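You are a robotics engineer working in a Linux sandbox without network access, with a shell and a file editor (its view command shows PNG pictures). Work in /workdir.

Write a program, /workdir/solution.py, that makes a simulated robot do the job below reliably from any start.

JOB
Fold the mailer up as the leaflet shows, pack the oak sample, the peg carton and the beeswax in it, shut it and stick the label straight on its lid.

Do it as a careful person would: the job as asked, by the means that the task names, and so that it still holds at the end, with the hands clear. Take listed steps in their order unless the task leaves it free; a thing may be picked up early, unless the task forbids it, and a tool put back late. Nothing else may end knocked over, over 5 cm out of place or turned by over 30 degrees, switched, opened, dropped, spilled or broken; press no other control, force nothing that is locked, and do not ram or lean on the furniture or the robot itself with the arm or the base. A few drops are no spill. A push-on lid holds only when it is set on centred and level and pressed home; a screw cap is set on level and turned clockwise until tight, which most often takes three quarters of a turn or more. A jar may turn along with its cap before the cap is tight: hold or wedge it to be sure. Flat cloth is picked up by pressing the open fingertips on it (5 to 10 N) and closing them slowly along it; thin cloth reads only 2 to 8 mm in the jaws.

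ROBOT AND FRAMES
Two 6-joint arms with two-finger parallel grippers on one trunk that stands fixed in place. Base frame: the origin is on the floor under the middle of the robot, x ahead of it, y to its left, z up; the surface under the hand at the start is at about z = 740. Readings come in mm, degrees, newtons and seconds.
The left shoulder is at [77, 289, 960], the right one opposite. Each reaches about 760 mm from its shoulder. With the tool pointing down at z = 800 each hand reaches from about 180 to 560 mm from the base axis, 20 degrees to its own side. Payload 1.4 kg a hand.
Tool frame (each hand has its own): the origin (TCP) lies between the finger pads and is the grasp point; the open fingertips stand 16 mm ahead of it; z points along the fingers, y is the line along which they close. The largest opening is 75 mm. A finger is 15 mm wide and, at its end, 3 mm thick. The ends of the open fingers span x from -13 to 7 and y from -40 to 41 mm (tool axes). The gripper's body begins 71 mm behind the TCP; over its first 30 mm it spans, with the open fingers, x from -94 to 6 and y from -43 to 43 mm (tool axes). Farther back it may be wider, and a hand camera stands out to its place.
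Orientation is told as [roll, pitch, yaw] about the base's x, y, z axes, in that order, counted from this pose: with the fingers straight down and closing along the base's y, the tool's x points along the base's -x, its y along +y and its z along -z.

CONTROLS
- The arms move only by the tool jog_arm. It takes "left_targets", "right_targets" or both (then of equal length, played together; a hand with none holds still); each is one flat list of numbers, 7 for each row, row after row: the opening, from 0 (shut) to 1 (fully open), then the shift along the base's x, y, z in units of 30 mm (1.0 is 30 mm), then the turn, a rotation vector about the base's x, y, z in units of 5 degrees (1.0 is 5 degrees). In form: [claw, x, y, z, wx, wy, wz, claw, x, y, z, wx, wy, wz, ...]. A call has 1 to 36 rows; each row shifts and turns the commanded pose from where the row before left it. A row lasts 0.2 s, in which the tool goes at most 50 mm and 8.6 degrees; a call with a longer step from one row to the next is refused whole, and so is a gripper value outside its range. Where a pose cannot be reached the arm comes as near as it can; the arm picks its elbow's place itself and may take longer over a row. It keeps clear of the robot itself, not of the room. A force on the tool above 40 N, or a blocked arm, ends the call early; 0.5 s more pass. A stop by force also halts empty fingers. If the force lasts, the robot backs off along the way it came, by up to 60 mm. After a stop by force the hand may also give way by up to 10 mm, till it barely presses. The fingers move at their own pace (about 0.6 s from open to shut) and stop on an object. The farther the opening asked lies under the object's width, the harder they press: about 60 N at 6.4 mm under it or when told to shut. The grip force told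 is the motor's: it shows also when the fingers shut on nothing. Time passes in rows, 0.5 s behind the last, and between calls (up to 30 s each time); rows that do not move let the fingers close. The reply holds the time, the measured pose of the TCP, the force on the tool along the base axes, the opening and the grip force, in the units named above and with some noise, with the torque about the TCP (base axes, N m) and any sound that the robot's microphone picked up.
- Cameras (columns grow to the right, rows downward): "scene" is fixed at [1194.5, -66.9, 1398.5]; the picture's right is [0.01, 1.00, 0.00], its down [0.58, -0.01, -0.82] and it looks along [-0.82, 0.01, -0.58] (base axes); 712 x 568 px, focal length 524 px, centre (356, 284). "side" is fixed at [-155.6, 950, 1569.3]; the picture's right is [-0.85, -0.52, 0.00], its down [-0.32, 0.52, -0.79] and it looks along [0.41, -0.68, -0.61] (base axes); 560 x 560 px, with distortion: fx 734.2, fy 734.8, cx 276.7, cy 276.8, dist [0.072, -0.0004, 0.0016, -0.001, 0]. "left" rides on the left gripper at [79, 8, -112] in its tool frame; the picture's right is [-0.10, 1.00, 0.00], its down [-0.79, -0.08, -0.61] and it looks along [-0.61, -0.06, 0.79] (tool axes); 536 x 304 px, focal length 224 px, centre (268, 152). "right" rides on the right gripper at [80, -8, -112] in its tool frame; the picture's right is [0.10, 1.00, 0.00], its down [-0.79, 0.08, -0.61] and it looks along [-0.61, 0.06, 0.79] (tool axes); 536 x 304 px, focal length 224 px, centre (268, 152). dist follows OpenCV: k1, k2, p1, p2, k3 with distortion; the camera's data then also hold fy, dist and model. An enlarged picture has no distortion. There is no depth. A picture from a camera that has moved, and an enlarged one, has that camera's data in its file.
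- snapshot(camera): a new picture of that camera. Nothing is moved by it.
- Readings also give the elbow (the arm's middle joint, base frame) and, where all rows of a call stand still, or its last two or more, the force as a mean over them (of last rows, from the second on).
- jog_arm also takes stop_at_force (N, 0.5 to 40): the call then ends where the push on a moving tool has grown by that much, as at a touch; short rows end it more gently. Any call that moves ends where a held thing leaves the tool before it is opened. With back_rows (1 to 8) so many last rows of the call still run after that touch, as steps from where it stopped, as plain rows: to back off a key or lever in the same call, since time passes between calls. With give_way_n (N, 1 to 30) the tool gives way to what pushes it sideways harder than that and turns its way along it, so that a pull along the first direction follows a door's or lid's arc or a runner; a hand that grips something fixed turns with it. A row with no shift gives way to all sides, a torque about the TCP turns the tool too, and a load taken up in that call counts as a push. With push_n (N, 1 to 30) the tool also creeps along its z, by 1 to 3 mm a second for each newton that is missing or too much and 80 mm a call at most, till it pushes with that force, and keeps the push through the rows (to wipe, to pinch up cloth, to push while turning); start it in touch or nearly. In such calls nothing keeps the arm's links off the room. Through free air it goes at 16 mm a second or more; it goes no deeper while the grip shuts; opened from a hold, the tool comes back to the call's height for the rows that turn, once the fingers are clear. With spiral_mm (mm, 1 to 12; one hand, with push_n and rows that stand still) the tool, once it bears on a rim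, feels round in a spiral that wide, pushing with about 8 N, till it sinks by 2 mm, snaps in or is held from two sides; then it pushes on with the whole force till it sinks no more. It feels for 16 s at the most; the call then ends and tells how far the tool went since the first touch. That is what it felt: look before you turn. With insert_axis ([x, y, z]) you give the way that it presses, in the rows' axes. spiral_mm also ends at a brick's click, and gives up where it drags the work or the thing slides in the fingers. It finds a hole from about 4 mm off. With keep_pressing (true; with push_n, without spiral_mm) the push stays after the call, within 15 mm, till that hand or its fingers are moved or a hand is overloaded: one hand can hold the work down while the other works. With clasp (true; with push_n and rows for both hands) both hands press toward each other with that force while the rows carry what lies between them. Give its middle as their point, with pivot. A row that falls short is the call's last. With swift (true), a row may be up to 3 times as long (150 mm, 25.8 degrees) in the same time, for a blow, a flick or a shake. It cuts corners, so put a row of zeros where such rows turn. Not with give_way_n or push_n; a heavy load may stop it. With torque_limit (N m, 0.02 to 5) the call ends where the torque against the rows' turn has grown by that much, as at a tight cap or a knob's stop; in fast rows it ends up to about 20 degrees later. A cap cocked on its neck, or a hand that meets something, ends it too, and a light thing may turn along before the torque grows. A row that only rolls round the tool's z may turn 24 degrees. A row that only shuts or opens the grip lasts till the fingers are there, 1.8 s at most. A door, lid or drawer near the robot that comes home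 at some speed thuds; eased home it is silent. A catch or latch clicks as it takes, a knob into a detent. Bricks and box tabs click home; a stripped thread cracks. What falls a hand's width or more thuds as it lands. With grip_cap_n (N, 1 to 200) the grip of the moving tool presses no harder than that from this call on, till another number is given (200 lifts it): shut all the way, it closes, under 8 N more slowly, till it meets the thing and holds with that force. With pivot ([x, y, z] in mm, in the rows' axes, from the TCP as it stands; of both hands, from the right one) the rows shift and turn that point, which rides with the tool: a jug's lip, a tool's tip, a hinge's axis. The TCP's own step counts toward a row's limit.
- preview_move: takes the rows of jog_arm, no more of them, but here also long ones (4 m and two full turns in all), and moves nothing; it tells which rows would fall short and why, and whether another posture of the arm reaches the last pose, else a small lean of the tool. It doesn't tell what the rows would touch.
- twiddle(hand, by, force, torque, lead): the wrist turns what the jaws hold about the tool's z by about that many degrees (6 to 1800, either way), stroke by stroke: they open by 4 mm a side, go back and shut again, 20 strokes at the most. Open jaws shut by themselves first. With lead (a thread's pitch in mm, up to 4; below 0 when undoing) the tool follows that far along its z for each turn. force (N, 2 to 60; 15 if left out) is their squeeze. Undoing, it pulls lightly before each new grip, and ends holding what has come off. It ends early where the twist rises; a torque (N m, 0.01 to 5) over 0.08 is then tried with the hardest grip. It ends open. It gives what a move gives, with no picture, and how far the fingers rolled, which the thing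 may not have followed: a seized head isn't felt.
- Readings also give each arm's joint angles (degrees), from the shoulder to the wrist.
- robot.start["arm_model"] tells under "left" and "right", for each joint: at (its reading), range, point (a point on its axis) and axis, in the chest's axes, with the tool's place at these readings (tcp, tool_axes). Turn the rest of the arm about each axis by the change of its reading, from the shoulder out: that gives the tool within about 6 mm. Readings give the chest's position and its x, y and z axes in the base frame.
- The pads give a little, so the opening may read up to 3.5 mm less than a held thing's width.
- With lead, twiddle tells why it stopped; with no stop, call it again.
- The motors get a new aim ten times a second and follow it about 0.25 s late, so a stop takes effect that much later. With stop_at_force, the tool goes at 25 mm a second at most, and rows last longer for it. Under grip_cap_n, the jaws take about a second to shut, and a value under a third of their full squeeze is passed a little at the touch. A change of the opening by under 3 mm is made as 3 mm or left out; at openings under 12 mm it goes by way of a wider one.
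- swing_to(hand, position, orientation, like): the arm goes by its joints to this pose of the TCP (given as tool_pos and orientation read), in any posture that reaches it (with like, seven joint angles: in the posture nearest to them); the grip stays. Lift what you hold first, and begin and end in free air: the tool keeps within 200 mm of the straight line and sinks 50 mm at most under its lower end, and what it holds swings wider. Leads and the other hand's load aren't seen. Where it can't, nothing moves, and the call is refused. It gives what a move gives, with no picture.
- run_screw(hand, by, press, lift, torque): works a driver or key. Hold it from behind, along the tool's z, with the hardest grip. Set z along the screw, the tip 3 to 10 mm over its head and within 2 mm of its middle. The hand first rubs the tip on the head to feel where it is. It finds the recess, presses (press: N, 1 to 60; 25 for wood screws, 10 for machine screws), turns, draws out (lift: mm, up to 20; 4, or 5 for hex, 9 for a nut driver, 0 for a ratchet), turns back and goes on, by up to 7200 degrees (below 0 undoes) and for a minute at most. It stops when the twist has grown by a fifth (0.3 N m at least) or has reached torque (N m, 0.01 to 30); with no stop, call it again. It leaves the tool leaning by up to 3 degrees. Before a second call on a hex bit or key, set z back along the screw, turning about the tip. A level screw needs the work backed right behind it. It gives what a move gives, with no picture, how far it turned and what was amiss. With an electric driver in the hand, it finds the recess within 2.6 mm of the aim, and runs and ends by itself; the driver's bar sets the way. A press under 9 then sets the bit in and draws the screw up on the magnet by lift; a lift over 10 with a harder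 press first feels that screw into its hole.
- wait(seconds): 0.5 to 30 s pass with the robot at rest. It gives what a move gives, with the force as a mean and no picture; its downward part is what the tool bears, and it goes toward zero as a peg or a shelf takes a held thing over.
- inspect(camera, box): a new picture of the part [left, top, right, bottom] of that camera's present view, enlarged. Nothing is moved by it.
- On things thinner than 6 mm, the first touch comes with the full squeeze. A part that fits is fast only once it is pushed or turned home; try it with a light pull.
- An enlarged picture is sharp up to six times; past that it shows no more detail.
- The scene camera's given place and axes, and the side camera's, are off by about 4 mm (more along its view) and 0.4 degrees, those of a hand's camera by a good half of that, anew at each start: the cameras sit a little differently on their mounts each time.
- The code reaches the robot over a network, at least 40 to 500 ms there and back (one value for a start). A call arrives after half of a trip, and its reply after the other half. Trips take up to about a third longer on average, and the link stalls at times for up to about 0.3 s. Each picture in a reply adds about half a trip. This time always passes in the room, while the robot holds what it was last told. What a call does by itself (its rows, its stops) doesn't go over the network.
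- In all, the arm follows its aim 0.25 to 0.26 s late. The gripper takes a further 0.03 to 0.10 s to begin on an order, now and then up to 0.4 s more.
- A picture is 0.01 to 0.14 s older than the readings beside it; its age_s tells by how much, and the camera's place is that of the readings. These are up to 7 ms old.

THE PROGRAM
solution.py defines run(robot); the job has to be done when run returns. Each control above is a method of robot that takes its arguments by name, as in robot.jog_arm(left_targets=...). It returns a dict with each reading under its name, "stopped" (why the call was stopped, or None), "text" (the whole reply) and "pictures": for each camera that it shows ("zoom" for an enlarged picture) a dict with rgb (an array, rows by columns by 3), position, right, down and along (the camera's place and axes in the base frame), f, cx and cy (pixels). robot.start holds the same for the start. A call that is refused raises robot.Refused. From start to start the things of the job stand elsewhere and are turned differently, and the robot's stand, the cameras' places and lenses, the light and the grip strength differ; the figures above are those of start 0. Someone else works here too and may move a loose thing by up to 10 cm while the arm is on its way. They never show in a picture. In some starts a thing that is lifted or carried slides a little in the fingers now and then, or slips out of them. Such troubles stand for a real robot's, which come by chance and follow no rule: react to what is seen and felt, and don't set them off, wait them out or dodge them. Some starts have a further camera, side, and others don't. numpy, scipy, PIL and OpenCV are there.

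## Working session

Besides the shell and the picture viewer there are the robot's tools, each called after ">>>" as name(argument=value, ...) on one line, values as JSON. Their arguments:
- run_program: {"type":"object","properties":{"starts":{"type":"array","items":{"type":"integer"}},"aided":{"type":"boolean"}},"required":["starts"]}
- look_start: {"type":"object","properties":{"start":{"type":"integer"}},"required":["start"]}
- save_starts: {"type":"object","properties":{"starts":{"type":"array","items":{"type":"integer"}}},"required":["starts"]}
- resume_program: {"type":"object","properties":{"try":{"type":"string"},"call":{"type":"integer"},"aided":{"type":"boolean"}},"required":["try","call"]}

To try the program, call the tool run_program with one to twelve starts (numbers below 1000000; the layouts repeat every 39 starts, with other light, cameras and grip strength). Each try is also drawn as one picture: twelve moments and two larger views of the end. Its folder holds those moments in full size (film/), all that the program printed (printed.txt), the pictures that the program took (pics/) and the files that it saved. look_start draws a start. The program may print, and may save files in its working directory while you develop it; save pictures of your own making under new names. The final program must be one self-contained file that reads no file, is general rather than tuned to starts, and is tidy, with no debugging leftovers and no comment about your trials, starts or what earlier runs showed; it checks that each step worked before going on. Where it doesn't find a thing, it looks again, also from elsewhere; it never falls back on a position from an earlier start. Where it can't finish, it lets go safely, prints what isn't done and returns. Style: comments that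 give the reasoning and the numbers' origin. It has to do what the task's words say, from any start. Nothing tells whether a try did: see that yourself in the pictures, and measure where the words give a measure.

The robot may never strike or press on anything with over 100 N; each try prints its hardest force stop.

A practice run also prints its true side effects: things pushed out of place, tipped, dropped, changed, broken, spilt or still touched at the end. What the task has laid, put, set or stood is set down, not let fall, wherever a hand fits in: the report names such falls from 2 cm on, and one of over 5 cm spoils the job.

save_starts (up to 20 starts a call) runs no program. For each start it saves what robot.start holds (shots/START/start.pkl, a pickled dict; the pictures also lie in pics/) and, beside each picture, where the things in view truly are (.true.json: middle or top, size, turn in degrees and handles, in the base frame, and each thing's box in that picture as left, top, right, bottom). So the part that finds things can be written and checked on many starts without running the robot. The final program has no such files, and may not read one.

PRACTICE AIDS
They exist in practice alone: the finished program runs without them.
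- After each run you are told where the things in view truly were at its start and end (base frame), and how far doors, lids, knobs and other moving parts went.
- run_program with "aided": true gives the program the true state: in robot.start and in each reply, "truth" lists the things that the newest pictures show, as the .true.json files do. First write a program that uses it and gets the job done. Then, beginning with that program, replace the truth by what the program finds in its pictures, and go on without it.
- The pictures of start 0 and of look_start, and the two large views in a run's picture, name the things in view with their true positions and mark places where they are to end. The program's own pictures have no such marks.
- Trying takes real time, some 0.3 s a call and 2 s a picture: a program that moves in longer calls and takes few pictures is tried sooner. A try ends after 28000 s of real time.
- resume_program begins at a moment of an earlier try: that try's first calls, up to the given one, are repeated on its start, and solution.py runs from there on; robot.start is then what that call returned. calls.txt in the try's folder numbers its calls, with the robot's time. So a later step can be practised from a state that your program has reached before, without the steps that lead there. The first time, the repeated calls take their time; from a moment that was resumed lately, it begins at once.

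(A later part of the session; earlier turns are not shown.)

```bash
cd /workdir && cat src/e_work.py
```

```text
# ---------------------------------------------------------------- moving about the mailer

def hinge(crease, angle):
    """The turn about a crease of the flat blank."""
    _, at, axis, _ = PANELS[crease]
    return spin(axis, angle, at)


def steps(first, last, size=14):
    """Even steps from first to last, none longer than `size`."""
    return np.linspace(first, last, int(abs(last - first) / size) + 2)


def blend(x, knots, *rows):
    """Each row's value at x, of values told at the knots."""
    return [np.interp(x, knots, row) for row in rows]


def raised_to(hand, z):
    """An aim with its fingertips at least so high."""
    return hand.moved(shift(z=max(z - apply(hand.tool, hand.at)[2], 0)))


# A right fit finds 35 to 80 % of the edges (the arms hide the rest), a wrong one under 15 %.
FITS = 0.27
# Beside the mailer and 30 mm above its walls, with the camera leant so that it shows the whole box.
PARKED = aim((200, -10, 100), 0, (20, 0), OPEN)


class Worker(Rig):
    """Moves about the mailer. All are told in its frame, as for the right hand; the left mirrors them. Ways through
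    the air keep 105 mm over the table, where they clear the upright walls and the 75 mm of the label feeder."""

    def require(self, holds, complaint):
        if not holds:
            raise Hindered(complaint)

    def placed(self, hand, aims):
        """The moves' aims in the base frame."""
        return [(a.mirrored() if hand == "left" else a).moved(self.world.floor()) for a in aims]

    def own(self, hand):
        """The hand's last aim, as the moves tell it."""
        last = self.arms[hand].aim.moved(inverse(self.world.floor()))
        return last.mirrored() if hand == "left" else last

    def lag(self, hand):
        """How far the hand is from its last aim, as the moves tell it."""
        arm = self.arms[hand]
        lag = self.world.floor()[:3, :3].T @ (apply(arm.tool(), arm.aim.at) - apply(arm.aim.tool, arm.aim.at))
        return lag * (-SIDE[hand], 1, 1)

    def angle(self, crease):
        return self.world.angles()[crease]

    def panel(self, hand, name, changed=()):
        """A panel's frame as the hand's moves tell it, with some creases at other angles than now."""
        angles = {crease.replace(hand, "right") if hand in crease else crease.replace("right", "left"): angle
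                  for crease, angle in self.world.angles().items()}
        return panel_frames(np.eye(4), {**angles, **dict(changed)})[name]

    def move(self, hand, *aims, **options):
        self.go(**options, **{hand: self.placed(hand, aims)})

    def press(self, hand, *aims, speed=50, rest=0, **options):
        return self.play({hand: self.placed(hand, aims)}, speed, rest, **options)

    def insist(self, hand, path, lacking=NOTHING, speed=45):
        """Follows a path under a load that is only roughly known. What the hand lacks at the end is added to the
        command, up to 15 mm, and returned."""
        arm = self.arms[hand]
        for _ in range(3):
            self.play({hand: [one.moved(shift(*lacking)) for one in path]}, speed, 1)
            path = path[-1:]
            miss = apply(path[0].tool, path[0].at) - apply(arm.tool(), path[0].at)
            if np.linalg.norm(miss) < 3:
                break
            lacking = np.clip(lacking + 0.8 * miss, -15, 15)
        return lacking

    def route(self, hand, goal, height):
        """A way with the fingertips at least so high. It is straight in the joints, which keeps them in range."""
        arm = self.arms[hand]
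        ends = [raised_to(end, TABLE + height) for end in (arm.aim.but(force=NOTHING), goal)]
        first, last = postures(hand, poses_of(ends))[0]
        path = ends[:1]
        for share in np.linspace(0, 1, int(np.abs(last - first).max() / 25) + 2)[1:-1]:
            path.append(Aim(arm.chain.forward(first + (last - first) * share)[0], goal.width))
            tool = path[-1].tool
            tool[2, 3] = ends[0].toward(ends[1], share).tool[2, 3]
            while off_body(hand_points(tool[None], OPEN)[0]).min() < 20:
                tool[0, 3] += 8
        return path + [ends[1], goal]

    def travel(self, hand, goal, height, **options):
        self.go(**{hand: self.route(hand, goal, height)}, **options)

    def park(self, *hands):
        """A turn of over 110 degrees has to follow the joints, lest the wrist take the wrong way round."""
        paths = {}
        for hand in hands:
            now, (goal,) = self.arms[hand].aim.but(force=NOTHING), self.placed(hand, [PARKED])
            change = between(now.tool, goal.tool)
            if np.linalg.norm(change[3:]) > 110:
                paths[hand] = self.route(hand, goal, 105)
            elif np.abs(change).max() > 4 or now.width < OPEN:
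                paths[hand] = [raised_to(now, TABLE + 105), goal]
        if paths:
            self.go(**paths)
        for hand in hands:
            if self.arms[hand].adrift:
                self.anchor(hand)

    def survey(self, ranges=(), slid=3, cameras=HANDS):
        """Looks how the mailer lies. `ranges` tell between which angles the creases that were worked on may be,
        or, for several creases together, list their angles."""
        self.reckon([self.view(name) for name in cameras], dict(ranges), slid)

    def reckon(self, views, ranges, slid):
        """Fits the views. The mailer is first sought within `slid` mm of its last place, then ever farther: someone
        may have moved it by 100 mm, or a hand by more. A large move is noted, but ends the step."""
        world, tries = self.world, []
        before = world.x.copy(), world.P.copy()
        creases = [([world.index(key)], steps(*span, 2.5)[:, None]) if isinstance(key, str) else
                   ([world.index(crease) for crease in key], span) for key, span in ranges.items()]
        for reach in sorted({slid, max(slid, 25), 60, 120, 220}):
            world.x, world.P = before[0].copy(), before[1].copy()
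            for view in views:
                world.place(view)
            lies = [([index], world.x[index] + np.linspace(-span, span, 15 if reach < 40 else 29)[:, None])
                    for index, span in zip(world.at["mailer"], (reach, reach, min(reach / 2, 40))) if reach > 5]
            world.search(views, lies + creases)
            for index, _ in creases:
                world.reset(index, world.x[index], 4)
            world.loosen(min(reach, 20), min(reach, 20) / 3)
            good, sought = world.fit(views)
            tries.append((good / max(sought, 60), world.x, world.P))
            if tries[-1][0] > FITS:
                break
        share, x, P = max(tries, key=lambda tried: tried[0])
        world.x, world.P = (x, P) if share > FITS / 2 else before
        self.require(share > FITS / 2, "the mailer does not look as it should")
        self.require(abs(flat((x - before[0])[world.at["mailer"]])) < slid + 30, "the mailer has been moved")

    def holds(self, hand):
        return self.arms[hand].aim.force.any()

    def hold(self, hand, spot, camera, lean, width=0, force=22):
        """Presses the mailer on the table with the fingertips, hard enough that it neither slides nor turns."""
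        down = touch((*spot, CARD), -Z, camera, lean, width)
        self.move(hand, down.moved(shift(z=105)), down.moved(shift(z=6)))
        self.press(hand, down, down.but(force=-force * Z), speed=70)

    def let_go(self, hand):
        self.press(hand, self.own(hand).but(force=NOTHING), speed=100)
        self.park(hand)

    def pinch(self, hand, around, grip, thickness=CARD):
        """Comes down round upright card with 15 mm to spare on each side, and shuts the jaws with the force `grip`."""
        around = around.but(34, NOTHING)
        self.move(hand, around.moved(shift(0, -20, 70)), around, within=2)
        self.press(hand, around.but(0), rest=9, grip_cap_n=grip); self.show("pinched", hand)
        self.check_pinch(hand, thickness)

    def check_pinch(self, hand, thickness=CARD):
        """On a single card the jaws read 2 to 3 mm, on nothing 0."""
        self.require(0.8 < self.arms[hand].width < thickness + 3, "the card is not in the jaws")

    def unpinch(self, hand):
        """Takes the force off first, lest the hand jump; then leaves along the card's plane and parks."""
        loose = self.own(hand).but(force=NOTHING)
        self.press(hand, loose, speed=100)
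        self.press(hand, loose.but(30), rest=2, grip_cap_n=200)
        tip = apply(loose.tool, (0, 0, 16))
        away = max(np.degrees(np.arcsin(-loose.tool[1, 2])), 0)
        out = np.array([0, -30, 40]) - (0, -30, 40) @ loose.tool[:3, 1] * loose.tool[:3, 1]
        self.move(hand, loose.but(30).moved(shift(*out) @ spin(X, away, tip)))
        self.park(hand)
```

```bash
cd /workdir && cat src/n_job.py src/x_run.py
```

```text
# ---------------------------------------------------------------- the job

def area(points):
    """The part of the table's grid that points cover."""
    covered = np.zeros(TABLE_GRID.shape, np.uint8)
    covered[cells(flat(points))] = 1
    return cv2.morphologyEx(covered, cv2.MORPH_CLOSE, np.ones((8, 8))) > 0


class Packer(Labeller):
    """The job itself. The arms' reach is tight, so the mailer is brought to where a rehearsal finds most room."""

    def cost(self, parts, lie):
        return sum(shortfall(self.scripts[part].margins(self.world, self.room, *lie)).sum() for part in parts)

    def best_lie(self, *parts):
        """Where the mailer has to lie for these parts of the job, and how short of room the arms still are there."""
        def cost(lie):
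            return self.cost(parts, lie) + 1e-6 * np.sum(((lie - MIDDLE_LIE) * (3, 1, 4)) ** 2)

        tried = sorted((np.array([x, y, yaw]) for x in (340, 370, 400, 455) for y in range(-150, 151, 50)
                        for yaw in (-125, -110, -95, -80)), key=cost)
        found = min((minimize(cost, lie, method="Nelder-Mead", options=dict(
            initial_simplex=lie + np.r_[[NOTHING], np.diag([15, 25, 6])], xatol=1, fatol=0.02, maxfev=60))
            for lie in tried[:3]), key=lambda result: result.fun)
        return found.x, found.fun

    def choose_lies(self):
        """Ears and box share one lie, unless that is cramped and several give clearly more room."""
        both, cost = self.best_lie("ears", "box")
        self.lies = {"ears": both, "box": both}
        if cost > 0.6:
            names = [step.what for step in self.ear_steps() + self.box_steps()]
            lies = self.series_of_lies(names)
            if lies[0] is not lies[-1]:
                self.lies = dict(zip(names, lies))
        self.lies["lid"] = self.best_lie("lid")[0]
        self.say('lies', self.lies)

    def series_of_lies(self, names):
        """A lie for each step, from the best way to cut the steps into runs. Each move of the mailer is a risk, too;
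        it counts like a margin of 0.3, and the more the longer it is."""
        plans = [(0, [self.lie()])]
        for last in range(1, len(names) + 1):
            longer = []
            for first, (cost, lies) in enumerate(plans):
                lie, more = self.best_lie(*names[first:last])
                toll = 0.8 + np.linalg.norm((lie - lies[-1]) * LIE_SCALE) / 150
                longer.append((cost + more + toll, lies + [lie] * (last - first)))
            plans.append(min(longer, key=lambda plan: plan[0]))
        return plans[-1][1][1:]

    def busy_area(self):
        """Where the blank will be pushed along, and where card and hands will come down to the goods' height."""
        way = self.lie() + np.linspace(0.3, 1, 8)[:, None] * self.short_of(next(iter(self.lies.values())))
        parts = [apply(lying(lie), EDGE_POINT) for lie in way]
        for part, lie in self.lies.items():
            script = self.scripts[part]
            points = apply(shift(*lie[:2]) @ spin(Z, lie[2]), np.vstack([script.hands, script.card]))
            parts.append(points[points[:, 2] < TABLE + 32])
        # Beside the box, the hand needs room to take a good.
        parts.append(solid(grid(flat(self.lies["lid"]) + 45, 155, 175, 10), 0).reshape(-1, 3))
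        return Plan(area(np.vstack(parts)))

    def clear_table(self):
        """Sets aside the goods that lie within 22 mm of that area, which is about what the mailer's lie may be off."""
        busy = self.busy_area()

        def room_of(good):
            return busy.distance[good.beyond(TABLE_GRID, good.place, good.yaw) < 0].min()

        for good in sorted(self.room.goods, key=room_of):
            if room_of(good) < 22:
                self.carry(good, *self.depots(good, busy), 25)

    def settle(self, part):
        """Brings the mailer to where this part of the job can be done, unless it lies well enough. A push is good to
        about 8 mm, and each further one makes it less choosy. Once a panel stands, the mailer is dragged by that."""
        goal = self.lies[part]
        for tries in range(18):
            off, cost = np.linalg.norm(self.short_of(goal) * LIE_SCALE), self.cost([part], self.lie())
            if off < 8 + tries or off < 40 and cost < (1.25 + tries / 20) * self.cost([part], goal) + 0.2:
                return self.park(*HANDS)
            (self.drag if max(self.world.angles().values()) > 80 else self.push_blank)(goal)
        raise Hindered("the mailer could not be brought within reach")

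    def packed(self, good):
        """Whether a good's middle is within the walls by about its half width."""
        return np.all(np.abs(apply(inverse(self.world.floor()), solid(good.place, TABLE))[:2]) < (65, 38))

    def pile(self, good):
        """How high the box's floor and the other goods in it reach."""
        return CARD + sum(other.size[2] for other in self.room.goods if other is not good and self.packed(other))

    def find_again(self, good):
        """Looks for a good that has left the jaws, first in the box if that stands. In the box's shade the oak's hue
        is lost, but the first good is all that is not blue there."""
        if self.locked("left"):
            base = self.pile(good)
            looks = good.looks if base > CARD else looks_unlike_card
            inside = Thing(good.name, good.size, good.corner, looks, 0.42, base)
            inside.place = flat(self.lie())
            self.travel("left", self.placed("left", [aim((25, 0, 105 + base), 0, (14, 0), OPEN)])[0], 105)
            if self.spot(inside, self.toned([self.view("left")]), 50) and self.packed(inside):
                good.place, good.yaw, good.base = inside.place, inside.yaw, base
                return
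        good.base = 0
        self.search_for(good)

    def pack(self, good):
        """The fingers only fit in the middle of the box, so the goods are stacked there."""
        self.park(*HANDS)
        self.survey()
        floor = self.world.floor()
        # At 97 mm the good clears the wall by 25; it comes from the side because the lid stands behind.
        self.carry(good, [floor @ shift(z=self.pile(good)) @ spin(Z, 180)], [0], 97, -210 * floor[:3, 0])
        self.find_again(good)

    def recover(self, ranges):
        """Sets down what is carried, lets go of all, draws the hands back and looks at everything afresh."""
        good = self.carrying
        self.withdraw()
        for cameras in (HANDS, HANDS + tuple(self.fixed)):
            with suppress(Hindered):
                self.survey(() if "lid" in ranges else ranges, 12, cameras)
                break
        else:
            if self.angle("back") < 20:
                self.stand_by(*HANDS)
                self.find_blank([self.view(name) for name in HANDS + tuple(self.fixed)])
        if good:
            self.find_again(good)
        if "lid" in ranges:
            # The upright lid is out of the parked cameras' sight.
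            with suppress(Hindered):
                self.go(**{hand: self.placed(hand, [BESIDE]) for hand in HANDS})
                self.survey(ranges, 3, HANDS + ("scene",))
            self.park(*HANDS)

    def withdraw(self):
        """Lowers a carried good till it touches, opens both hands and takes them clear."""
        good, self.carrying = self.carrying, None
        for arm in self.arms.values():
            arm.restart()
        if good and self.arms["left"].width > good.size[1] - 6:
            held = self.arms["left"].aim
            with suppress(Hindered):
                self.push(50, 2, stop_at_force=12, left=[held.moved(shift(z=TABLE + 4 - apply(held.tool, held.at)[2]))])
            self.arms["left"].restart()
        for hand, arm in self.arms.items():
            loose = arm.aim.but(min(max(arm.width + 8, 30), OPEN))
            with suppress(Hindered):
                self.push(rest=3, grip_cap_n=200, **{hand: [loose]})
                if loose.tool[2, 3] < TABLE + 90 or loose.tool[2, 2] > -0.8:
                    self.go(speed=90, **{hand: [loose.drawn_back(60)]})
        within_reach = np.abs(self.short_of(MIDDLE_LIE) / (80, 200, 40)).max() < 1
        for hand, arm in self.arms.items():
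            with suppress(Hindered, self.robot.Refused):
                (self.park if within_reach else self.stand_by)(hand)
                if arm.adrift:
                    self.anchor(hand)

    def attempt(self, what, action, done=None, ranges=(), tries=4):
        """Tries a step till it has gone through and, where there is a test for that, is done."""
        for _ in range(tries):
            try:
                action()
                return self.require(done is None or done(), "it does not show as done")
            except (Hindered, self.robot.Refused) as trouble:
                print(f"Trying to {what}: {trouble}"); self.say('TROUBLE', what, trouble)
            self.recover(ranges)
            if done and done():
                return
        raise Hindered(f"could not {what}")

    def fold(self, part, step):
        def action():
            # Dragging needs the front wall, which a half shut lid hides.
            if not any(map(self.holds, HANDS)) and self.angle("lid") < 25:
                self.settle(step.what if step.what in self.lies else part)
            step.action()

        self.attempt(step.what, action, step.done, step.ranges)

    def pack_surely(self, index):
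        good = self.room.goods[index]
        self.attempt(f"pack the {good.name}", partial(self.pack, good), partial(self.packed, good))

    def prepare(self):
        self.explore()
        self.choose_lies()

    def stick_label(self):
        self.attempt("take the label", self.take_label)
        # Off the feeder the label has only one try; what of it has got on the lid is still pressed down.
        with suppress(Hindered):
            self.attempt("lay the label", self.lay_label, tries=1)
        self.attempt("press the label on", self.wipe_label)
        self.check_label()

    def agenda(self):
        """What is to be done, in order."""
        self.scripts = rehearse(self)
        return [("look round", self.prepare),
                ("make room", partial(self.attempt, "make room", self.clear_table)),
                *((step.what, partial(self.fold, "ears", step)) for step in self.ear_steps()),
                *((step.what, partial(self.fold, "box", step)) for step in self.box_steps()),
                ("bring the box", partial(self.attempt, "bring the box", partial(self.settle, "lid"))),
                *((f"pack the {good.name}", partial(self.pack_surely, k)) for k, good in enumerate(the_goods())),
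                *((step.what, partial(self.fold, "lid", step)) for step in self.lid_steps()),
                ("stick the label", self.stick_label)]


def run(robot):
    packer = Packer(robot)
    agenda = packer.agenda()
    for k, (_, step) in enumerate(agenda):
        try:
            step()
        # Whatever has gone wrong, the hands must not be left gripping or pressing.
        except Exception as trouble:
            print(f"Stopped: {trouble}. Not done: {'; '.join(what for what, _ in agenda[k:])}.")
            packer.withdraw()
            return
    print("The mailer is folded, packed, shut and labelled.")
```

```bash
cd /workdir && sed -n '594,603p' runs/081_start176/calls.txt | cut -c1-420; cat src/k_shut.py
```

```text
594 960.2 s snapshot
595 960.4 s snapshot
596 961.7 s wait
597 963.2 s jog_arm
598 967.9 s jog_arm
599 969.6 s jog_arm
600 969.8 s snapshot
601 970.0 s snapshot
602 974.2 s jog_arm
603 975.7 s jog_arm


# ---------------------------------------------------------------- shutting

# Where the lid's creases lie in the flat blank.
WING_CREASE, LID_CREASE, TUCK_CREASE = 81.7, 128.0, 243.0
# Fingertips on a side wall have to stand this far from the middle to let the lid's wing come down inside of them.
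PAST_WING = 93
# From here a hand's camera shows the upright lid with its wing and flap.
BESIDE = aim((215, 0, 200), 0, (40, -14), OPEN)


def in_plane(frame, point, slant, width, at=(0, 0, 10)):
    """The jaws round a panel, coming from its right side and by `slant` degrees from its far end."""
    return aim(NOTHING, 0, (90 - slant, 0), width, at=at).moved(frame @ shift(*point) @ spin(X, -90))


class Shutter(Folder):
    def steady(self, hand, at=87):
        """Presses the box on the table by the front end of a side wall, leaning out of the lid's way. At 87 mm from
        the middle the fingertips' lowest corner stands on the wall's top."""
        if self.holds(hand) and self.lag(hand)[2] > -15:
            return
        for holder in filter(self.holds, HANDS):
            self.let_go(holder)
        self.park(*HANDS)
        self.survey()
        for _ in range(3):
            self.hold_side(hand, aim((at, -18, 73), -127, (23, -25)), (-5, 0, -20))
            # From 96 mm on, they slip off its outer edge.
            if at + self.offsets[hand] + self.lag(hand)[0] < 95.7:
                break
            self.offsets[hand] -= 2

    def look_at_lid(self, hand, ranges):
        self.move(hand, BESIDE)
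        self.survey(ranges, 3, (hand, "scene"))

    def raise_lid(self, hand):
        """Pulls the lid, which was bent outward, 18 degrees past upright; it springs back to about upright."""
        def pulling(angle, force):
            frame = self.panel(hand, "tuck", {"lid": angle})
            return aim(apply(frame, (10, 305, 0)), -105, (14, -39), 0, force * frame[:3, 2], (7, 0, -2))

        self.steady(OTHER[hand])
        rest = self.angle("lid")
        near = pulling(rest, 0).moved(shift(y=10, z=6))
        self.move(hand, near.moved(shift(120)), near)
        self.press(hand, *[pulling(a, 1.2) for a in steps(rest, 18, 10)], speed=70, rest=1); self.show("raised", hand)
        self.press(hand, *[pulling(a, 0) for a in steps(18, -12)], pulling(-12, 0).moved(shift(120)), speed=120)
        self.world.expect("lid", 2, 5)
        self.look_at_lid(hand, {"lid": (-35, 30)})

    def fold_wing(self, hand):
        """A wing has to rest square to the lid to enter the box, so it is folded flat. The wrist can twist it by only
        105 degrees, which leaves it at 53; from there the jaws squeeze it against the lid."""
        name = hand + " wing"

        def pinching(angle, lid, width=0):
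            frame = self.panel(hand, "right wing", {"lid": lid, "right wing": angle})
            return in_plane(frame, (WING_CREASE + 42, LID_CREASE + 68, CARD / 2), 42, width)

        self.steady(OTHER[hand])
        lid = self.angle("lid")
        around = pinching(self.angle(name), lid, 40)
        self.move(hand, around.drawn_back(60), around, within=2)
        self.press(hand, around.but(0), rest=5, grip_cap_n=200); self.show("pinched", hand)
        self.check_pinch(hand)
        low = min(lid, 0)
        self.press(hand, *[pinching(a, low) for a in steps(0, 105, 10)], speed=80, rest=1); self.show("twisted", hand)
        self.press(hand, *[pinching(a, low) for a in steps(105, 53, 10)], speed=120)
        self.press(hand, pinching(53, low, 36), rest=2)
        self.move(hand, pinching(53, low, 36).drawn_back(55), pinching(15, low, 36).drawn_back(75))
        self.world.expect(name, 53, 5)
        self.look_at_lid(hand, {"lid": (-35, 30), name: (0, 80)})

        def squeezing(angle, force):
            # The front fingertip goes round the crease at 42 mm; the rear finger backs the lid.
            front, rear = CARD / 2 + 42 * sin(angle) - CARD / 2 * cos(angle), np.interp(angle, (90, 130), (-6, 0))
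            frame = self.panel(hand, "lid", {"lid": np.interp(angle, (60, 90), (lid, min(lid, 0)))})
            middle = WING_CREASE + 42 * cos(angle) + 5, LID_CREASE + 68, CARD / 2 + (front + rear) / 2
            jaws = in_plane(frame, middle, 30, front - rear + (3 if angle < 175 else -4), (0, 0, 16))
            return jaws.but(force=(-force * sin(angle), 0, -force / 2))

        lid, rest = self.angle("lid"), self.angle(name)
        near = squeezing(max(rest, 50), 0).moved(shift(12))
        self.move(hand, near.drawn_back(60), near, within=2)
        self.press(hand, *[squeezing(a, np.interp(a, (50, 110), (0.5, 3))) for a in steps(max(rest, 50), 120, 10)]); self.show("120", hand)
        self.press(hand, *[squeezing(a, 3) for a in steps(120, 170, 10)[1:]], speed=40); self.show("170", hand)
        self.press(hand, squeezing(180, 0).but(0), rest=4); self.show("flat", hand)
        self.press(hand, *[squeezing(a, 0) for a in steps(160, 75, 15)], speed=70); self.show("let", hand)
        self.move(hand, squeezing(75, 0).drawn_back(60))
        self.world.expect(name, 93, 5)
        self.look_at_lid(hand, {"lid": (-35, 30), name: (30, 110)})

    def crease_tuck(self, hand):
        """Bends the flap by 126 degrees, so that it rests at 64. The lid is bent outward meanwhile, since the wrist
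        could not follow the flap that far on an upright lid."""
        def pinching(lid, tuck, width=0):
            frame = self.panel(hand, "tuck", {"lid": lid, "tuck": tuck})
            return in_plane(frame, (38, TUCK_CREASE + 44, CARD / 2), 68, width)

        self.steady(OTHER[hand])
        # Up there the wrist must lean toward the robot by 15 degrees; the closing jaws bend the flap by what it lacks.
        lacking = max(15 - self.angle("lid") - self.angle("tuck"), 0)
        lid, first = self.angle("lid") - 0.38 * lacking, self.angle("tuck") + 1.38 * lacking
        around = pinching(lid, first, 44)
        self.move(hand, around.drawn_back(40).moved(shift(70)), around.drawn_back(40), around, within=2)
        self.press(hand, around.but(0), rest=5, grip_cap_n=200); self.show("pinched", hand)
        self.check_pinch(hand)
        # Without the other hand's hold the whole box would follow.
        for part in np.array_split(steps(first, 126, 8), 3):
            self.check_hold(OTHER[hand])
            self.press(hand, *[pinching(np.interp(a, (first, 126), (lid, -51)), a) for a in part], speed=70, rest=1); self.show("creased", hand, OTHER[hand])
        missed = np.linalg.norm(self.lag(hand))
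        self.press(hand, *[pinching(np.interp(a, (68, 126), (-18, -51)), a) for a in steps(126, 68, 10)], speed=100); self.show("back", hand)
        self.require(self.arms[hand].width > 0.8, "the flap has slipped from the jaws")
        loose = pinching(-18, 68, 36)
        self.press(hand, loose, rest=2)
        self.move(hand, loose.drawn_back(45), loose.drawn_back(45).moved(shift(90)))
        self.require(missed < 18, "the box has given way")
        self.world.expect("lid", -12, 5)
        self.world.expect("tuck", 64, 2)
        self.look_at_lid(hand, {"lid": (-40, 20)})

    def reopen(self, hand):
        """Pushes a lid that hangs half shut back up, with the fingers' sides on its flap's edge."""
        def pushing(lid):
            edge = apply(self.panel(hand, "tuck", {"lid": lid}), (20, 305, 0))
            return touch(edge - 22 * Z, Y, 0, (22, np.interp(lid, (-50, 50), (-35, -5))), 0, Y)

        self.steady(OTHER[hand], PAST_WING)
        path = [pushing(a) for a in steps(self.angle("lid"), -50, 10)]
        near = path[0].but(force=NOTHING).moved(shift(y=-16))
        self.move(hand, near.moved(shift(80, 0, 60)), near.moved(shift(z=50)), near, within=3)
        self.press(hand, *path, speed=70, rest=1); self.show("reopened", hand)
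        free = pushing(5).but(force=NOTHING).moved(shift(y=-20))
        self.press(hand, *[pushing(a) for a in steps(-50, 5)], free, free.moved(shift(130)), speed=120)
        self.world.expect("lid", 0, 8)
        self.look_at_lid(hand, {"lid": (-30, 30), "tuck": (15, 80)})

    def shut(self, hand):
        """Draws the lid down by its flap, folds the flap under between both fingertips so that it enters the box, and
        presses the lid home. There is no latch: the friction of the wings and the flap holds it."""
        # A lid whose flap has missed the box springs back to about 50 degrees.
        if 25 < self.angle("lid") < 62:
            self.reopen(hand)
            self.crease_tuck(hand)
        self.let_go(OTHER[hand])
        self.steady(OTHER[hand], PAST_WING)
        lid, rest = self.angle("lid"), self.angle("tuck")

        def force(lid, tuck):
            """What the front fingertip must put on the flap to turn both creases (some 150 and 190 N mm)."""
            across = np.clip(3.5 * (tuck - rest), 0, 190) / 38
            along = (150 - across * (115 * cos(tuck) + 38)) / (115 * sin(tuck))
            return self.panel(hand, "tuck", {"lid": lid, "tuck": tuck})[:3, :3] @ (0, along, across)

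        def pushing(lid, tuck, lean, width):
            frame = self.panel(hand, "tuck", {"lid": lid, "tuck": tuck})
            return against("tuck", frame, (20, TUCK_CREASE + 38), 0, (22, -lean), width, 1).but(force=force(lid, tuck))

        def astride(lid, tuck):
            """The fingertips on both sides of the ridge: their distance sets the flap's angle."""
            frames = [self.panel(hand, name, {"lid": lid, "tuck": tuck}) for name in ("tuck", "lid")]
            front, rear = apply(frames[0], (25, TUCK_CREASE + 38, 1)), apply(frames[1], (25, TUCK_CREASE - 30, -2))
            span = rear - front
            return aim((front + rear) / 2, 0, (22, -np.degrees(np.arctan2(span[2], span[1]))), np.linalg.norm(span),
                       force(lid, tuck), (7, 0, 16.3))

        def pressing(lid, lean, force, width=OPEN):
            frame = self.panel(hand, "lid", {"lid": lid})
            return aim(apply(frame, (25, TUCK_CREASE - 30, 1)), 0, (22, -lean), width, force * frame[:3, 2],
                       (7, -width / 2, 16.3))

        near = pushing(lid, rest - 14, 22, OPEN).but(force=NOTHING)
        self.move(hand, near.moved(shift(100, 0, 45)), near.moved(shift(z=35)), near, within=2)
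        knots, lids = (min(rest + 5, 79), 80, 97), np.maximum(lid, (-90, 20, 42))
        path = [pushing(np.interp(a, knots, lids), a, *blend(a, knots, (22, 18, 12), (75, 75, 50)))
                for a in steps(knots[0], 97, 3)]
        lacking = self.insist(hand, self.placed(hand, path)); self.show("lid 42", hand)
        # The flap's end clears the front wall if it is folded by 108 degrees when the lid is at 57.
        for path in ([astride(max(np.interp(a, (100, 118), (43, 47)), lid), a) for a in steps(100, 118, 4)],
                     [astride(a, 118) for a in steps(max(47, lid), 56, 4)],
                     [astride(a, 117) for a in steps(56, 66, 4)]):
            lacking = self.insist(hand, self.placed(hand, path), lacking); self.show("folded", hand)
        self.press(hand, pressing(66, 45, 3, 40), pressing(67, 25, 3, 60), pressing(68, 6, 3), speed=60, rest=1); self.show("opened", hand)
        self.press(hand, *[pressing(a, 6, np.interp(a, (66, 90), (3, 7))) for a in steps(70, 91, 6)], speed=40, rest=1); self.show("down", hand)
        self.press(hand, pressing(91, 6, 14), speed=40, rest=1); self.show("home", hand)
        self.press(hand, pressing(90, 6, 0), pressing(90, 6, 0).moved(shift(z=30)), speed=60, rest=1); self.show("off", hand)
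        self.world.expect("lid", 88, 2)
        self.world.expect("tuck", 90, 2)
        self.look_at_lid(hand, {"lid": (40, 92)})
        self.let_go(OTHER[hand])

    def lid_steps(self):
        lid = {"lid": (-45, 40)}
        return [self.bend("raise the lid", partial(self.raise_lid, "right"), "lid", -14, lid),
                *(self.bend(f"fold the {hand} wing", partial(self.fold_wing, hand), f"{hand} wing", 80,
                            {**lid, f"{hand} wing": (0, 110)}) for hand in ("right", "left")),
                # The cameras see the creased flap edge on, so this step checks itself, by the jaws and the hand's lag.
                Step("crease the tuck flap", partial(self.crease_tuck, "left"), None,
                     {**lid, ("tuck",): np.array([[0], [15], [35], [50], [64]])}),
                self.bend("shut the lid", partial(self.shut, "left"), "lid", 85, {"lid": (-30, 92), "tuck": (30, 125)})]
```

```bash
cd /workdir && cat L.sh; ./L.sh 081 176 590 601 170 | head -50
```

```text
#!/bin/bash
# L.sh RUN START FROM TO [width]: log lines between two calls
awk -v a=$3 -v b=$4 '{n=($1=="look"||$1=="seen")?$2:$1; if (n ~ /^[0-9]+$/) c=n+0; if (c>=a && c<=b) print}' /workdir/runs/$1_start$2/log.txt | sed -E 's/ +/ /g; s/\[ /[/g; s/\.0([],])/\1/g; s/ (lfe|rfe|lbe|rbe)=(9[0-5]|8[89])//g' | grep -v "^ [0-9]* \[(.stops so far" | cut -c1-${5:-210}
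590 t=955 back: l [-38 63 210] err[0 -1 1] w2.1 g55 F[-2 0 0] M=388,-16,742,-86,0 rwt=94 tf=63 row=90 riw=86 rlw=95 llw=94 li=-12 fw=90
 look 595 277/615 [386.4 -20.1 -86.1] fr=90 ba=89 li=-9 tu=62 ro=90 rt=90 ri=90 rw=98 lo=90 lt=90 li=90 lw=93 | M=388,-16,741,-86,0 rwt=94 row=90 riw=86 rlw=95 fw=90 bw=8
== crease the tuck flap done at call 596 t=962
 look 601 0/391 [386.4 -20.1 -86.1] fr=90 ba=89 li=-9 tu=62 ro=90 rt=90 ri=90 rw=98 lo=90 lt=90 li=90 lw=93 | M=334,-170,741,-10,0 rwt=93 rlw=95 riw=87 row=90 fw=90 li=-1
 look 601 37/391 [358.4 -60.6 -79.5] fr=90 ba=89 li=-9 tu=62 ro=90 rt=90 ri=90 rw=98 lo=90 lt=90 li=90 lw=93 | M=334,-170,741,-10,0 rwt=93 rlw=95 riw=87 row=90 fw=90 li=-
 look 601 52/412 [331.2 -93.6 -55.7] fr=90 ba=89 li=-9 tu=62 ro=90 rt=90 ri=90 rw=98 lo=90 lt=90 li=90 lw=93 | M=334,-170,741,-10,0 rwt=93 rlw=95 riw=87 row=90 fw=90 li=-
 look 601 31/508 [333.7 -143.3 -115.3] fr=90 ba=89 li=-9 tu=62 ro=90 rt=90 ri=90 rw=98 lo=90 lt=90 li=90 lw=93 | M=334,-170,741,-10,0 rwt=93 rlw=95 riw=87 row=90 fw=90 li
 look 601 39/372 [329.4 -164.1 -38.8] fr=90 ba=89 li=-9 tu=62 ro=90 rt=90 ri=90 rw=98 lo=90 lt=90 li=90 lw=94 | M=334,-170,741,-10,0 rwt=93 rlw=95 riw=87 row=90 fw=90 li=
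TROUBLE shut the lid the mailer does not look as it should
```

```bash
cd /workdir && cat P.sh; ls runs/081_start176/ ; ls runs/081_start176/pics | sed -n '/59[0-9]\|60[0-9]/p' | head -20; ./L.sh 081 176 572 590 170 | head -30; cat src/y_dev.py
```

```text
#!/bin/bash
# P.sh RUN START CALL... : montage of the pictures taken at those calls -> tmp/m.png
python3 - "$@" <<'F'
import sys,glob,re
from mont import mont
d=f'/workdir/runs/{sys.argv[1]}_start{sys.argv[2]}'
L=[l.split() for l in open(d+'/calls.txt') if l[0].isdigit()]
shots=[int(l[0]) for l in L if l[3] in('snapshot','inspect')]
fs=[f for f in sorted(glob.glob(d+'/pics/*.png'),key=lambda f:int(f.split('/')[-1].split('_')[0])) if not f.split('/')[-1].startswith('000')]
assert len(fs)==len(shots),(len(fs),len(shots))
sel=[fs[shots.index(int(n))] for n in sys.argv[3:]]
mont(sel,'/workdir/tmp/m.png',2 if len(sel)<5 else 3,536 if len(sel)<5 else 450)
F
calls.txt
film
film.png
fits.pkl
log.pkl
log.txt
pics
printed.txt
solution.py
598_right.json
598_right.png
599_scene.json
599_scene.png
604_left.json
604_left.png
605_right.json
605_right.png
573 t=930 120: l [-65 40 133] err[0 -3 -6] w43.6 g0 F[-4 -5 2] M=386,-17,741,-85,0 llw=117 rwt=94 row=90 riw=86 rlw=95 lwt=93
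574 t=932 170: l [-52 58 131] err[-6 1 -7] w12.6 g3 F[-3 1 1] M=386,-16,741,-85,0 llw=166 rwt=94 row=90 riw=86 li=-2 rlw=95 lwt=93
575 t=934 flat: l [-51 59 131] err[-6 -1 -7] w6.8 g29 F[-2 -2 0] M=386,-16,742,-85,0 llw=172 rwt=94 row=90 riw=86 rlw=95 lwt=93
576 t=936 let: l [-97 45 139] err[0 2 1] w50.1 g0 F[3 7 -2] M=386,-16,741,-85,0 rwt=94 llw=94 row=90 riw=86 rlw=95 lwt=93 fw=90 li=-3
 look 580 260/575 [385.2 -20.3 -85.1] fr=90 ba=89 ro=90 rt=90 ri=90 rw=98 lo=90 lt=90 li=90 lw=93 | M=386,-16,741,-85,0 rwt=94 row=90 riw=86 rlw=95 fw=90 li=-3 bw=90 llw=
== fold the left wing done at call 581 t=940
586 t=948 pinched: l [-38 56 225] err[0 -10 -2] w2.1 g54 F[-2 -1 1] M=388,-16,741,-86,0 rwt=94 tf=11 row=90 riw=86 rlw=95 fw=90 llw=94
587 t=950 creased: l [-38 70 216] err[0 -9 2] w2.1 g55 F[1 1 3] r [87 -24 68] err[0 -6 -5] w0.0 g41 F[4 1 19] M=388,-16,742,-86,0 rwt=94 tf=44 row=90 riw=86 rlw=95 llw=94
588 t=952 creased: l [-37 94 189] err[1 -1 4] w2.1 g55 F[-5 -1 4] r [87 -24 68] err[0 -6 -5] w0.0 g40 F[5 1 20] M=388,-16,742,-86,0 rwt=94 tf=88 row=90 riw=86 llw=94 li=-
589 t=953 creased: l [-36 109 160] err[2 0 7] w2.1 g55 F[-4 1 6] r [87 -24 68] err[0 -6 -5] w0.0 g40 F[4 0 20] M=388,-16,741,-86,0 rwt=94 tf=120 llw=94 row=90 riw=86 li=-
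590 t=955 back: l [-38 63 210] err[0 -1 1] w2.1 g55 F[-2 0 0] M=388,-16,742,-86,0 rwt=94 tf=63 row=90 riw=86 rlw=95 llw=94 li=-12 fw=90


import resource, pickle, os, copy, time, traceback, glob, re
np.set_printoptions(precision=1, suppress=True, linewidth=200)
FAKE = os.environ.get('V'); NUMBER = int(FAKE or re.findall(r'start(\d+)', os.getcwd())[-1])
class Stub:
    def __init__(s, robot, start): s.robot, s.start = robot, start
    def __getattr__(s, k): return getattr(s.robot, k)
def freeze(o):
    if isinstance(o, (Room, Plan, Thing)): return ('#', type(o).__name__, freeze(o.__dict__))
    if callable(o): return ('#', 'fn', o.__name__)
    return {k: freeze(v) for k, v in o.items()} if isinstance(o, dict) else [freeze(v) for v in o] if isinstance(o, list) else o
def thaw(o):
    if isinstance(o, tuple) and o[:1] == ('#',):
        if o[1] == 'fn': return globals()[o[2]]
        r = object.__new__(globals()[o[1]]); r.__dict__.update(thaw(o[2])); return r
    return {k: thaw(v) for k, v in o.items()} if isinstance(o, dict) else [thaw(v) for v in o] if isinstance(o, list) else o
TOP = globals().get('Packer', Folder)
class Dev(TOP):
    def __init__(s, robot):
        s.n = 0; s.tr = {}; s.fits = []; s.out = open('log.txt', 'a'); s.clock = 0; s.done = None; s.fresh = []; c = None; now = robot.start
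        if now['clock'] > 1:
            f = min(glob.glob(f'/workdir/ckpt/{NUMBER}_*.pkl'), key=lambda f: (round(abs(float(f[:-4].split('_')[-1]) - now['clock']), 1), -os.path.getmtime(f)))
            c = pickle.load(open(f, 'rb')); robot = Stub(robot, c.get('start') or pickle.load(open(f'/workdir/ckpt/start{NUMBER}.pkl', 'rb'))); s.say('resumed', f, now['clock'])
        s.upd(robot.start); s.cams = {k: View(v) for k, v in robot.start['pictures'].items() if k not in HANDS}
        super().__init__(robot)
        if c:
            s.__dict__.update(thaw(c['dev'])); s.world.__dict__.update(c['world'])
            for h, a in s.arms.items():
                a.__dict__.update(c[h]); a.aim = Aim(**c[h + 'aim']); a.read(now)
        fit = s.world.fit
        def logged(views, *a, **o):
            w = s.world; g = fit(views, *a, **o)
            if s.done: s.say(f'   look {s.n} {g[0]}/{g[1]}', w.x[w.at['mailer']], ' '.join(f'{s.short(k)}={a:.0f}' for k, a in w.angles().items() if abs(a) > 1.5), '|', s.state())
            return g
        s.world.fit = logged
    def reckon(s, views, ranges, slid):
        vs = []
        for v in views:
            v = copy.copy(v); v.rgb = v.rgb.clip(0, 255).astype(np.uint8); v.tones = None; vs.append(v.__dict__)
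        w = s.world; rec = dict(n=s.n, views=vs, x0=w.x.copy(), P0=w.P.copy(), seen=dict(w.last_seen_at), ranges=ranges, slid=slid, mounts=w.mounts, truth={k: s.tr[k] for k in s.fresh}, old=dict(s.tr))
        try: super().reckon(views, ranges, slid)
        finally: s.dump(dict(rec, x=w.x.copy()))
    def checkpoint(s, name):
        s.done = name
        if FAKE: return
        s.call('wait', seconds=0.5)
        f = f'/workdir/ckpt/start{NUMBER}.pkl'
        if not os.path.exists(f): pickle.dump(s.robot.start, open(f, 'wb'))
        c = dict( dev=freeze({k: v for k, v in s.__dict__.items() if k in ('n', 'tr', 'done') + KEEP}), world={k: v for k, v in s.world.__dict__.items() if k not in ('chains', 'fit')})
        for h, a in s.arms.items(): c[h] = {k: v for k, v in a.__dict__.items() if k not in ('world', 'chain', 'aim')}; c[h + 'aim'] = a.aim.__dict__
        pickle.dump(c, open(f'/workdir/ckpt/{NUMBER}_{name.replace(" ", "-")}_{s.clock}.pkl', 'wb')); s.say(f'== {name} done at call {s.n} t={s.clock:.0f}')
    def upd(s, r):
        for t in r.get('truth', []): s.tr[t['name']] = t
        if 'truth' in r: s.fresh = [t['name'] for t in r['truth']]
        s.clock = r.get('clock', s.clock)
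        if 'left_grip_force' in r: s.last = r
    def call(s, tool, **a):
        r = super().call(tool, **a); s.n += 1; s.upd(r)
        if tool in ('jog_arm', 'swing_to', 'wait'):
            extra = [l for l in r['text'].split('\n') if not any(l.startswith(k) for k in ('clock', 'left_', 'right_', 'chest', 'left joints allow', 'right joints allow', 'stops so far'))]
            extra += [(k, v) for k, v in r.items() if k not in s.robot.start and k != 'truth' and not k.startswith(HANDS)]
            if extra: s.say('  ', s.n, extra)
        return r
    def say(s, *a): print(*a, file=s.out, flush=True)
    def short(s, k): return ''.join(w[0] for w in k.split()) if ' ' in k else k[:2]
    def now(s, k, default=0): return s.tr.get('mailer ' + k, {}).get('now', default)
    def zoom(s, name, P, half):
        v = s.cams[name]; p = v.project(P); h = half * v.f[0] / v.depth(P)
        return s.call('inspect', camera=name, box=[int(p[0] - h), int(p[1] - h), int(p[0] + h), int(p[1] + h)])
    def peek(s, half=200):
        for n in s.cams: s.zoom(n, s.world.floor()[:3, 3] + (0, 0, 50), half)
    def state(s):
        m = s.tr.get('mailer')
        return ("M=%.0f,%.0f,%.0f,%.0f,%.0f " % (*m['centre'], m['yaw'], m['tilt']) if 'mailer' in s.fresh else '') + ' '.join(s.short(n[7:]) + f"={s.tr[n]['now']:.0f}" for n in s.fresh if abs(s.tr[n].get('now', 0)) >= 1.5)
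    def show(s, tag, *hs):
        B = inverse(s.world.floor()); out = f"{s.n} t={s.clock:.0f} {tag}:"
        for h in hs:
            a = s.arms[h]; p = apply(B @ a.tool(), a.aim.at)
            out += f" {h[0]} {np.round(p).astype(int)} err{np.round(p - apply(B @ a.aim.tool, a.aim.at)).astype(int)} w{a.width:.1f} g{s.last[h + '_grip_force']:.0f} F{np.round(B[:3, :3] @ a.force).astype(int)}"
        s.say(out, s.state())
    def seen(s, th, score, place, yaw):
        t = s.tr.get(th.name); e = ''
        if t: e = 'err %.1f %.1f %.1f z=%.0f tilt=%.0f%s' % ((place - flat(t['centre'])).real, (place - flat(t['centre'])).imag, 0 if th.corner else (yaw - t['yaw'] + 90) % 180 - 90, t['centre'][2], t['tilt'], '' if th.name in s.fresh else ' old')
        s.say(f'   seen {s.n} {th.name} {score:.2f} {place:.0f} {yaw:.0f}', e)
    def dump(s, fit):
        with open('fits.pkl', 'ab') as f: pickle.dump(fit, f)
    def save(s):
        pickle.dump(dict(start={k: v for k, v in s.robot.start.items() if k != 'pictures'}), open('log.pkl', 'wb'))
KEEP = ('room', 'lies', 'clicks', 'curled')
def run(robot):
    t0 = time.time(); d = Dev(robot); todo = stages(d); names = [n for n, _ in todo]
    try:
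        for name, step in todo[names.index(d.done) + 1 if d.done else 0:]:
            step(); d.checkpoint(name)
    except Exception as e: d.say('FAILED', name, traceback.format_exc() if not isinstance(e, Hindered) else e)
    d.say('END', d.n, d.clock, 'cpu', round(time.process_time()), 'wall', round(time.time() - t0), 'MB', resource.getrusage(0).ru_maxrss // 1000)
    d.save()
```

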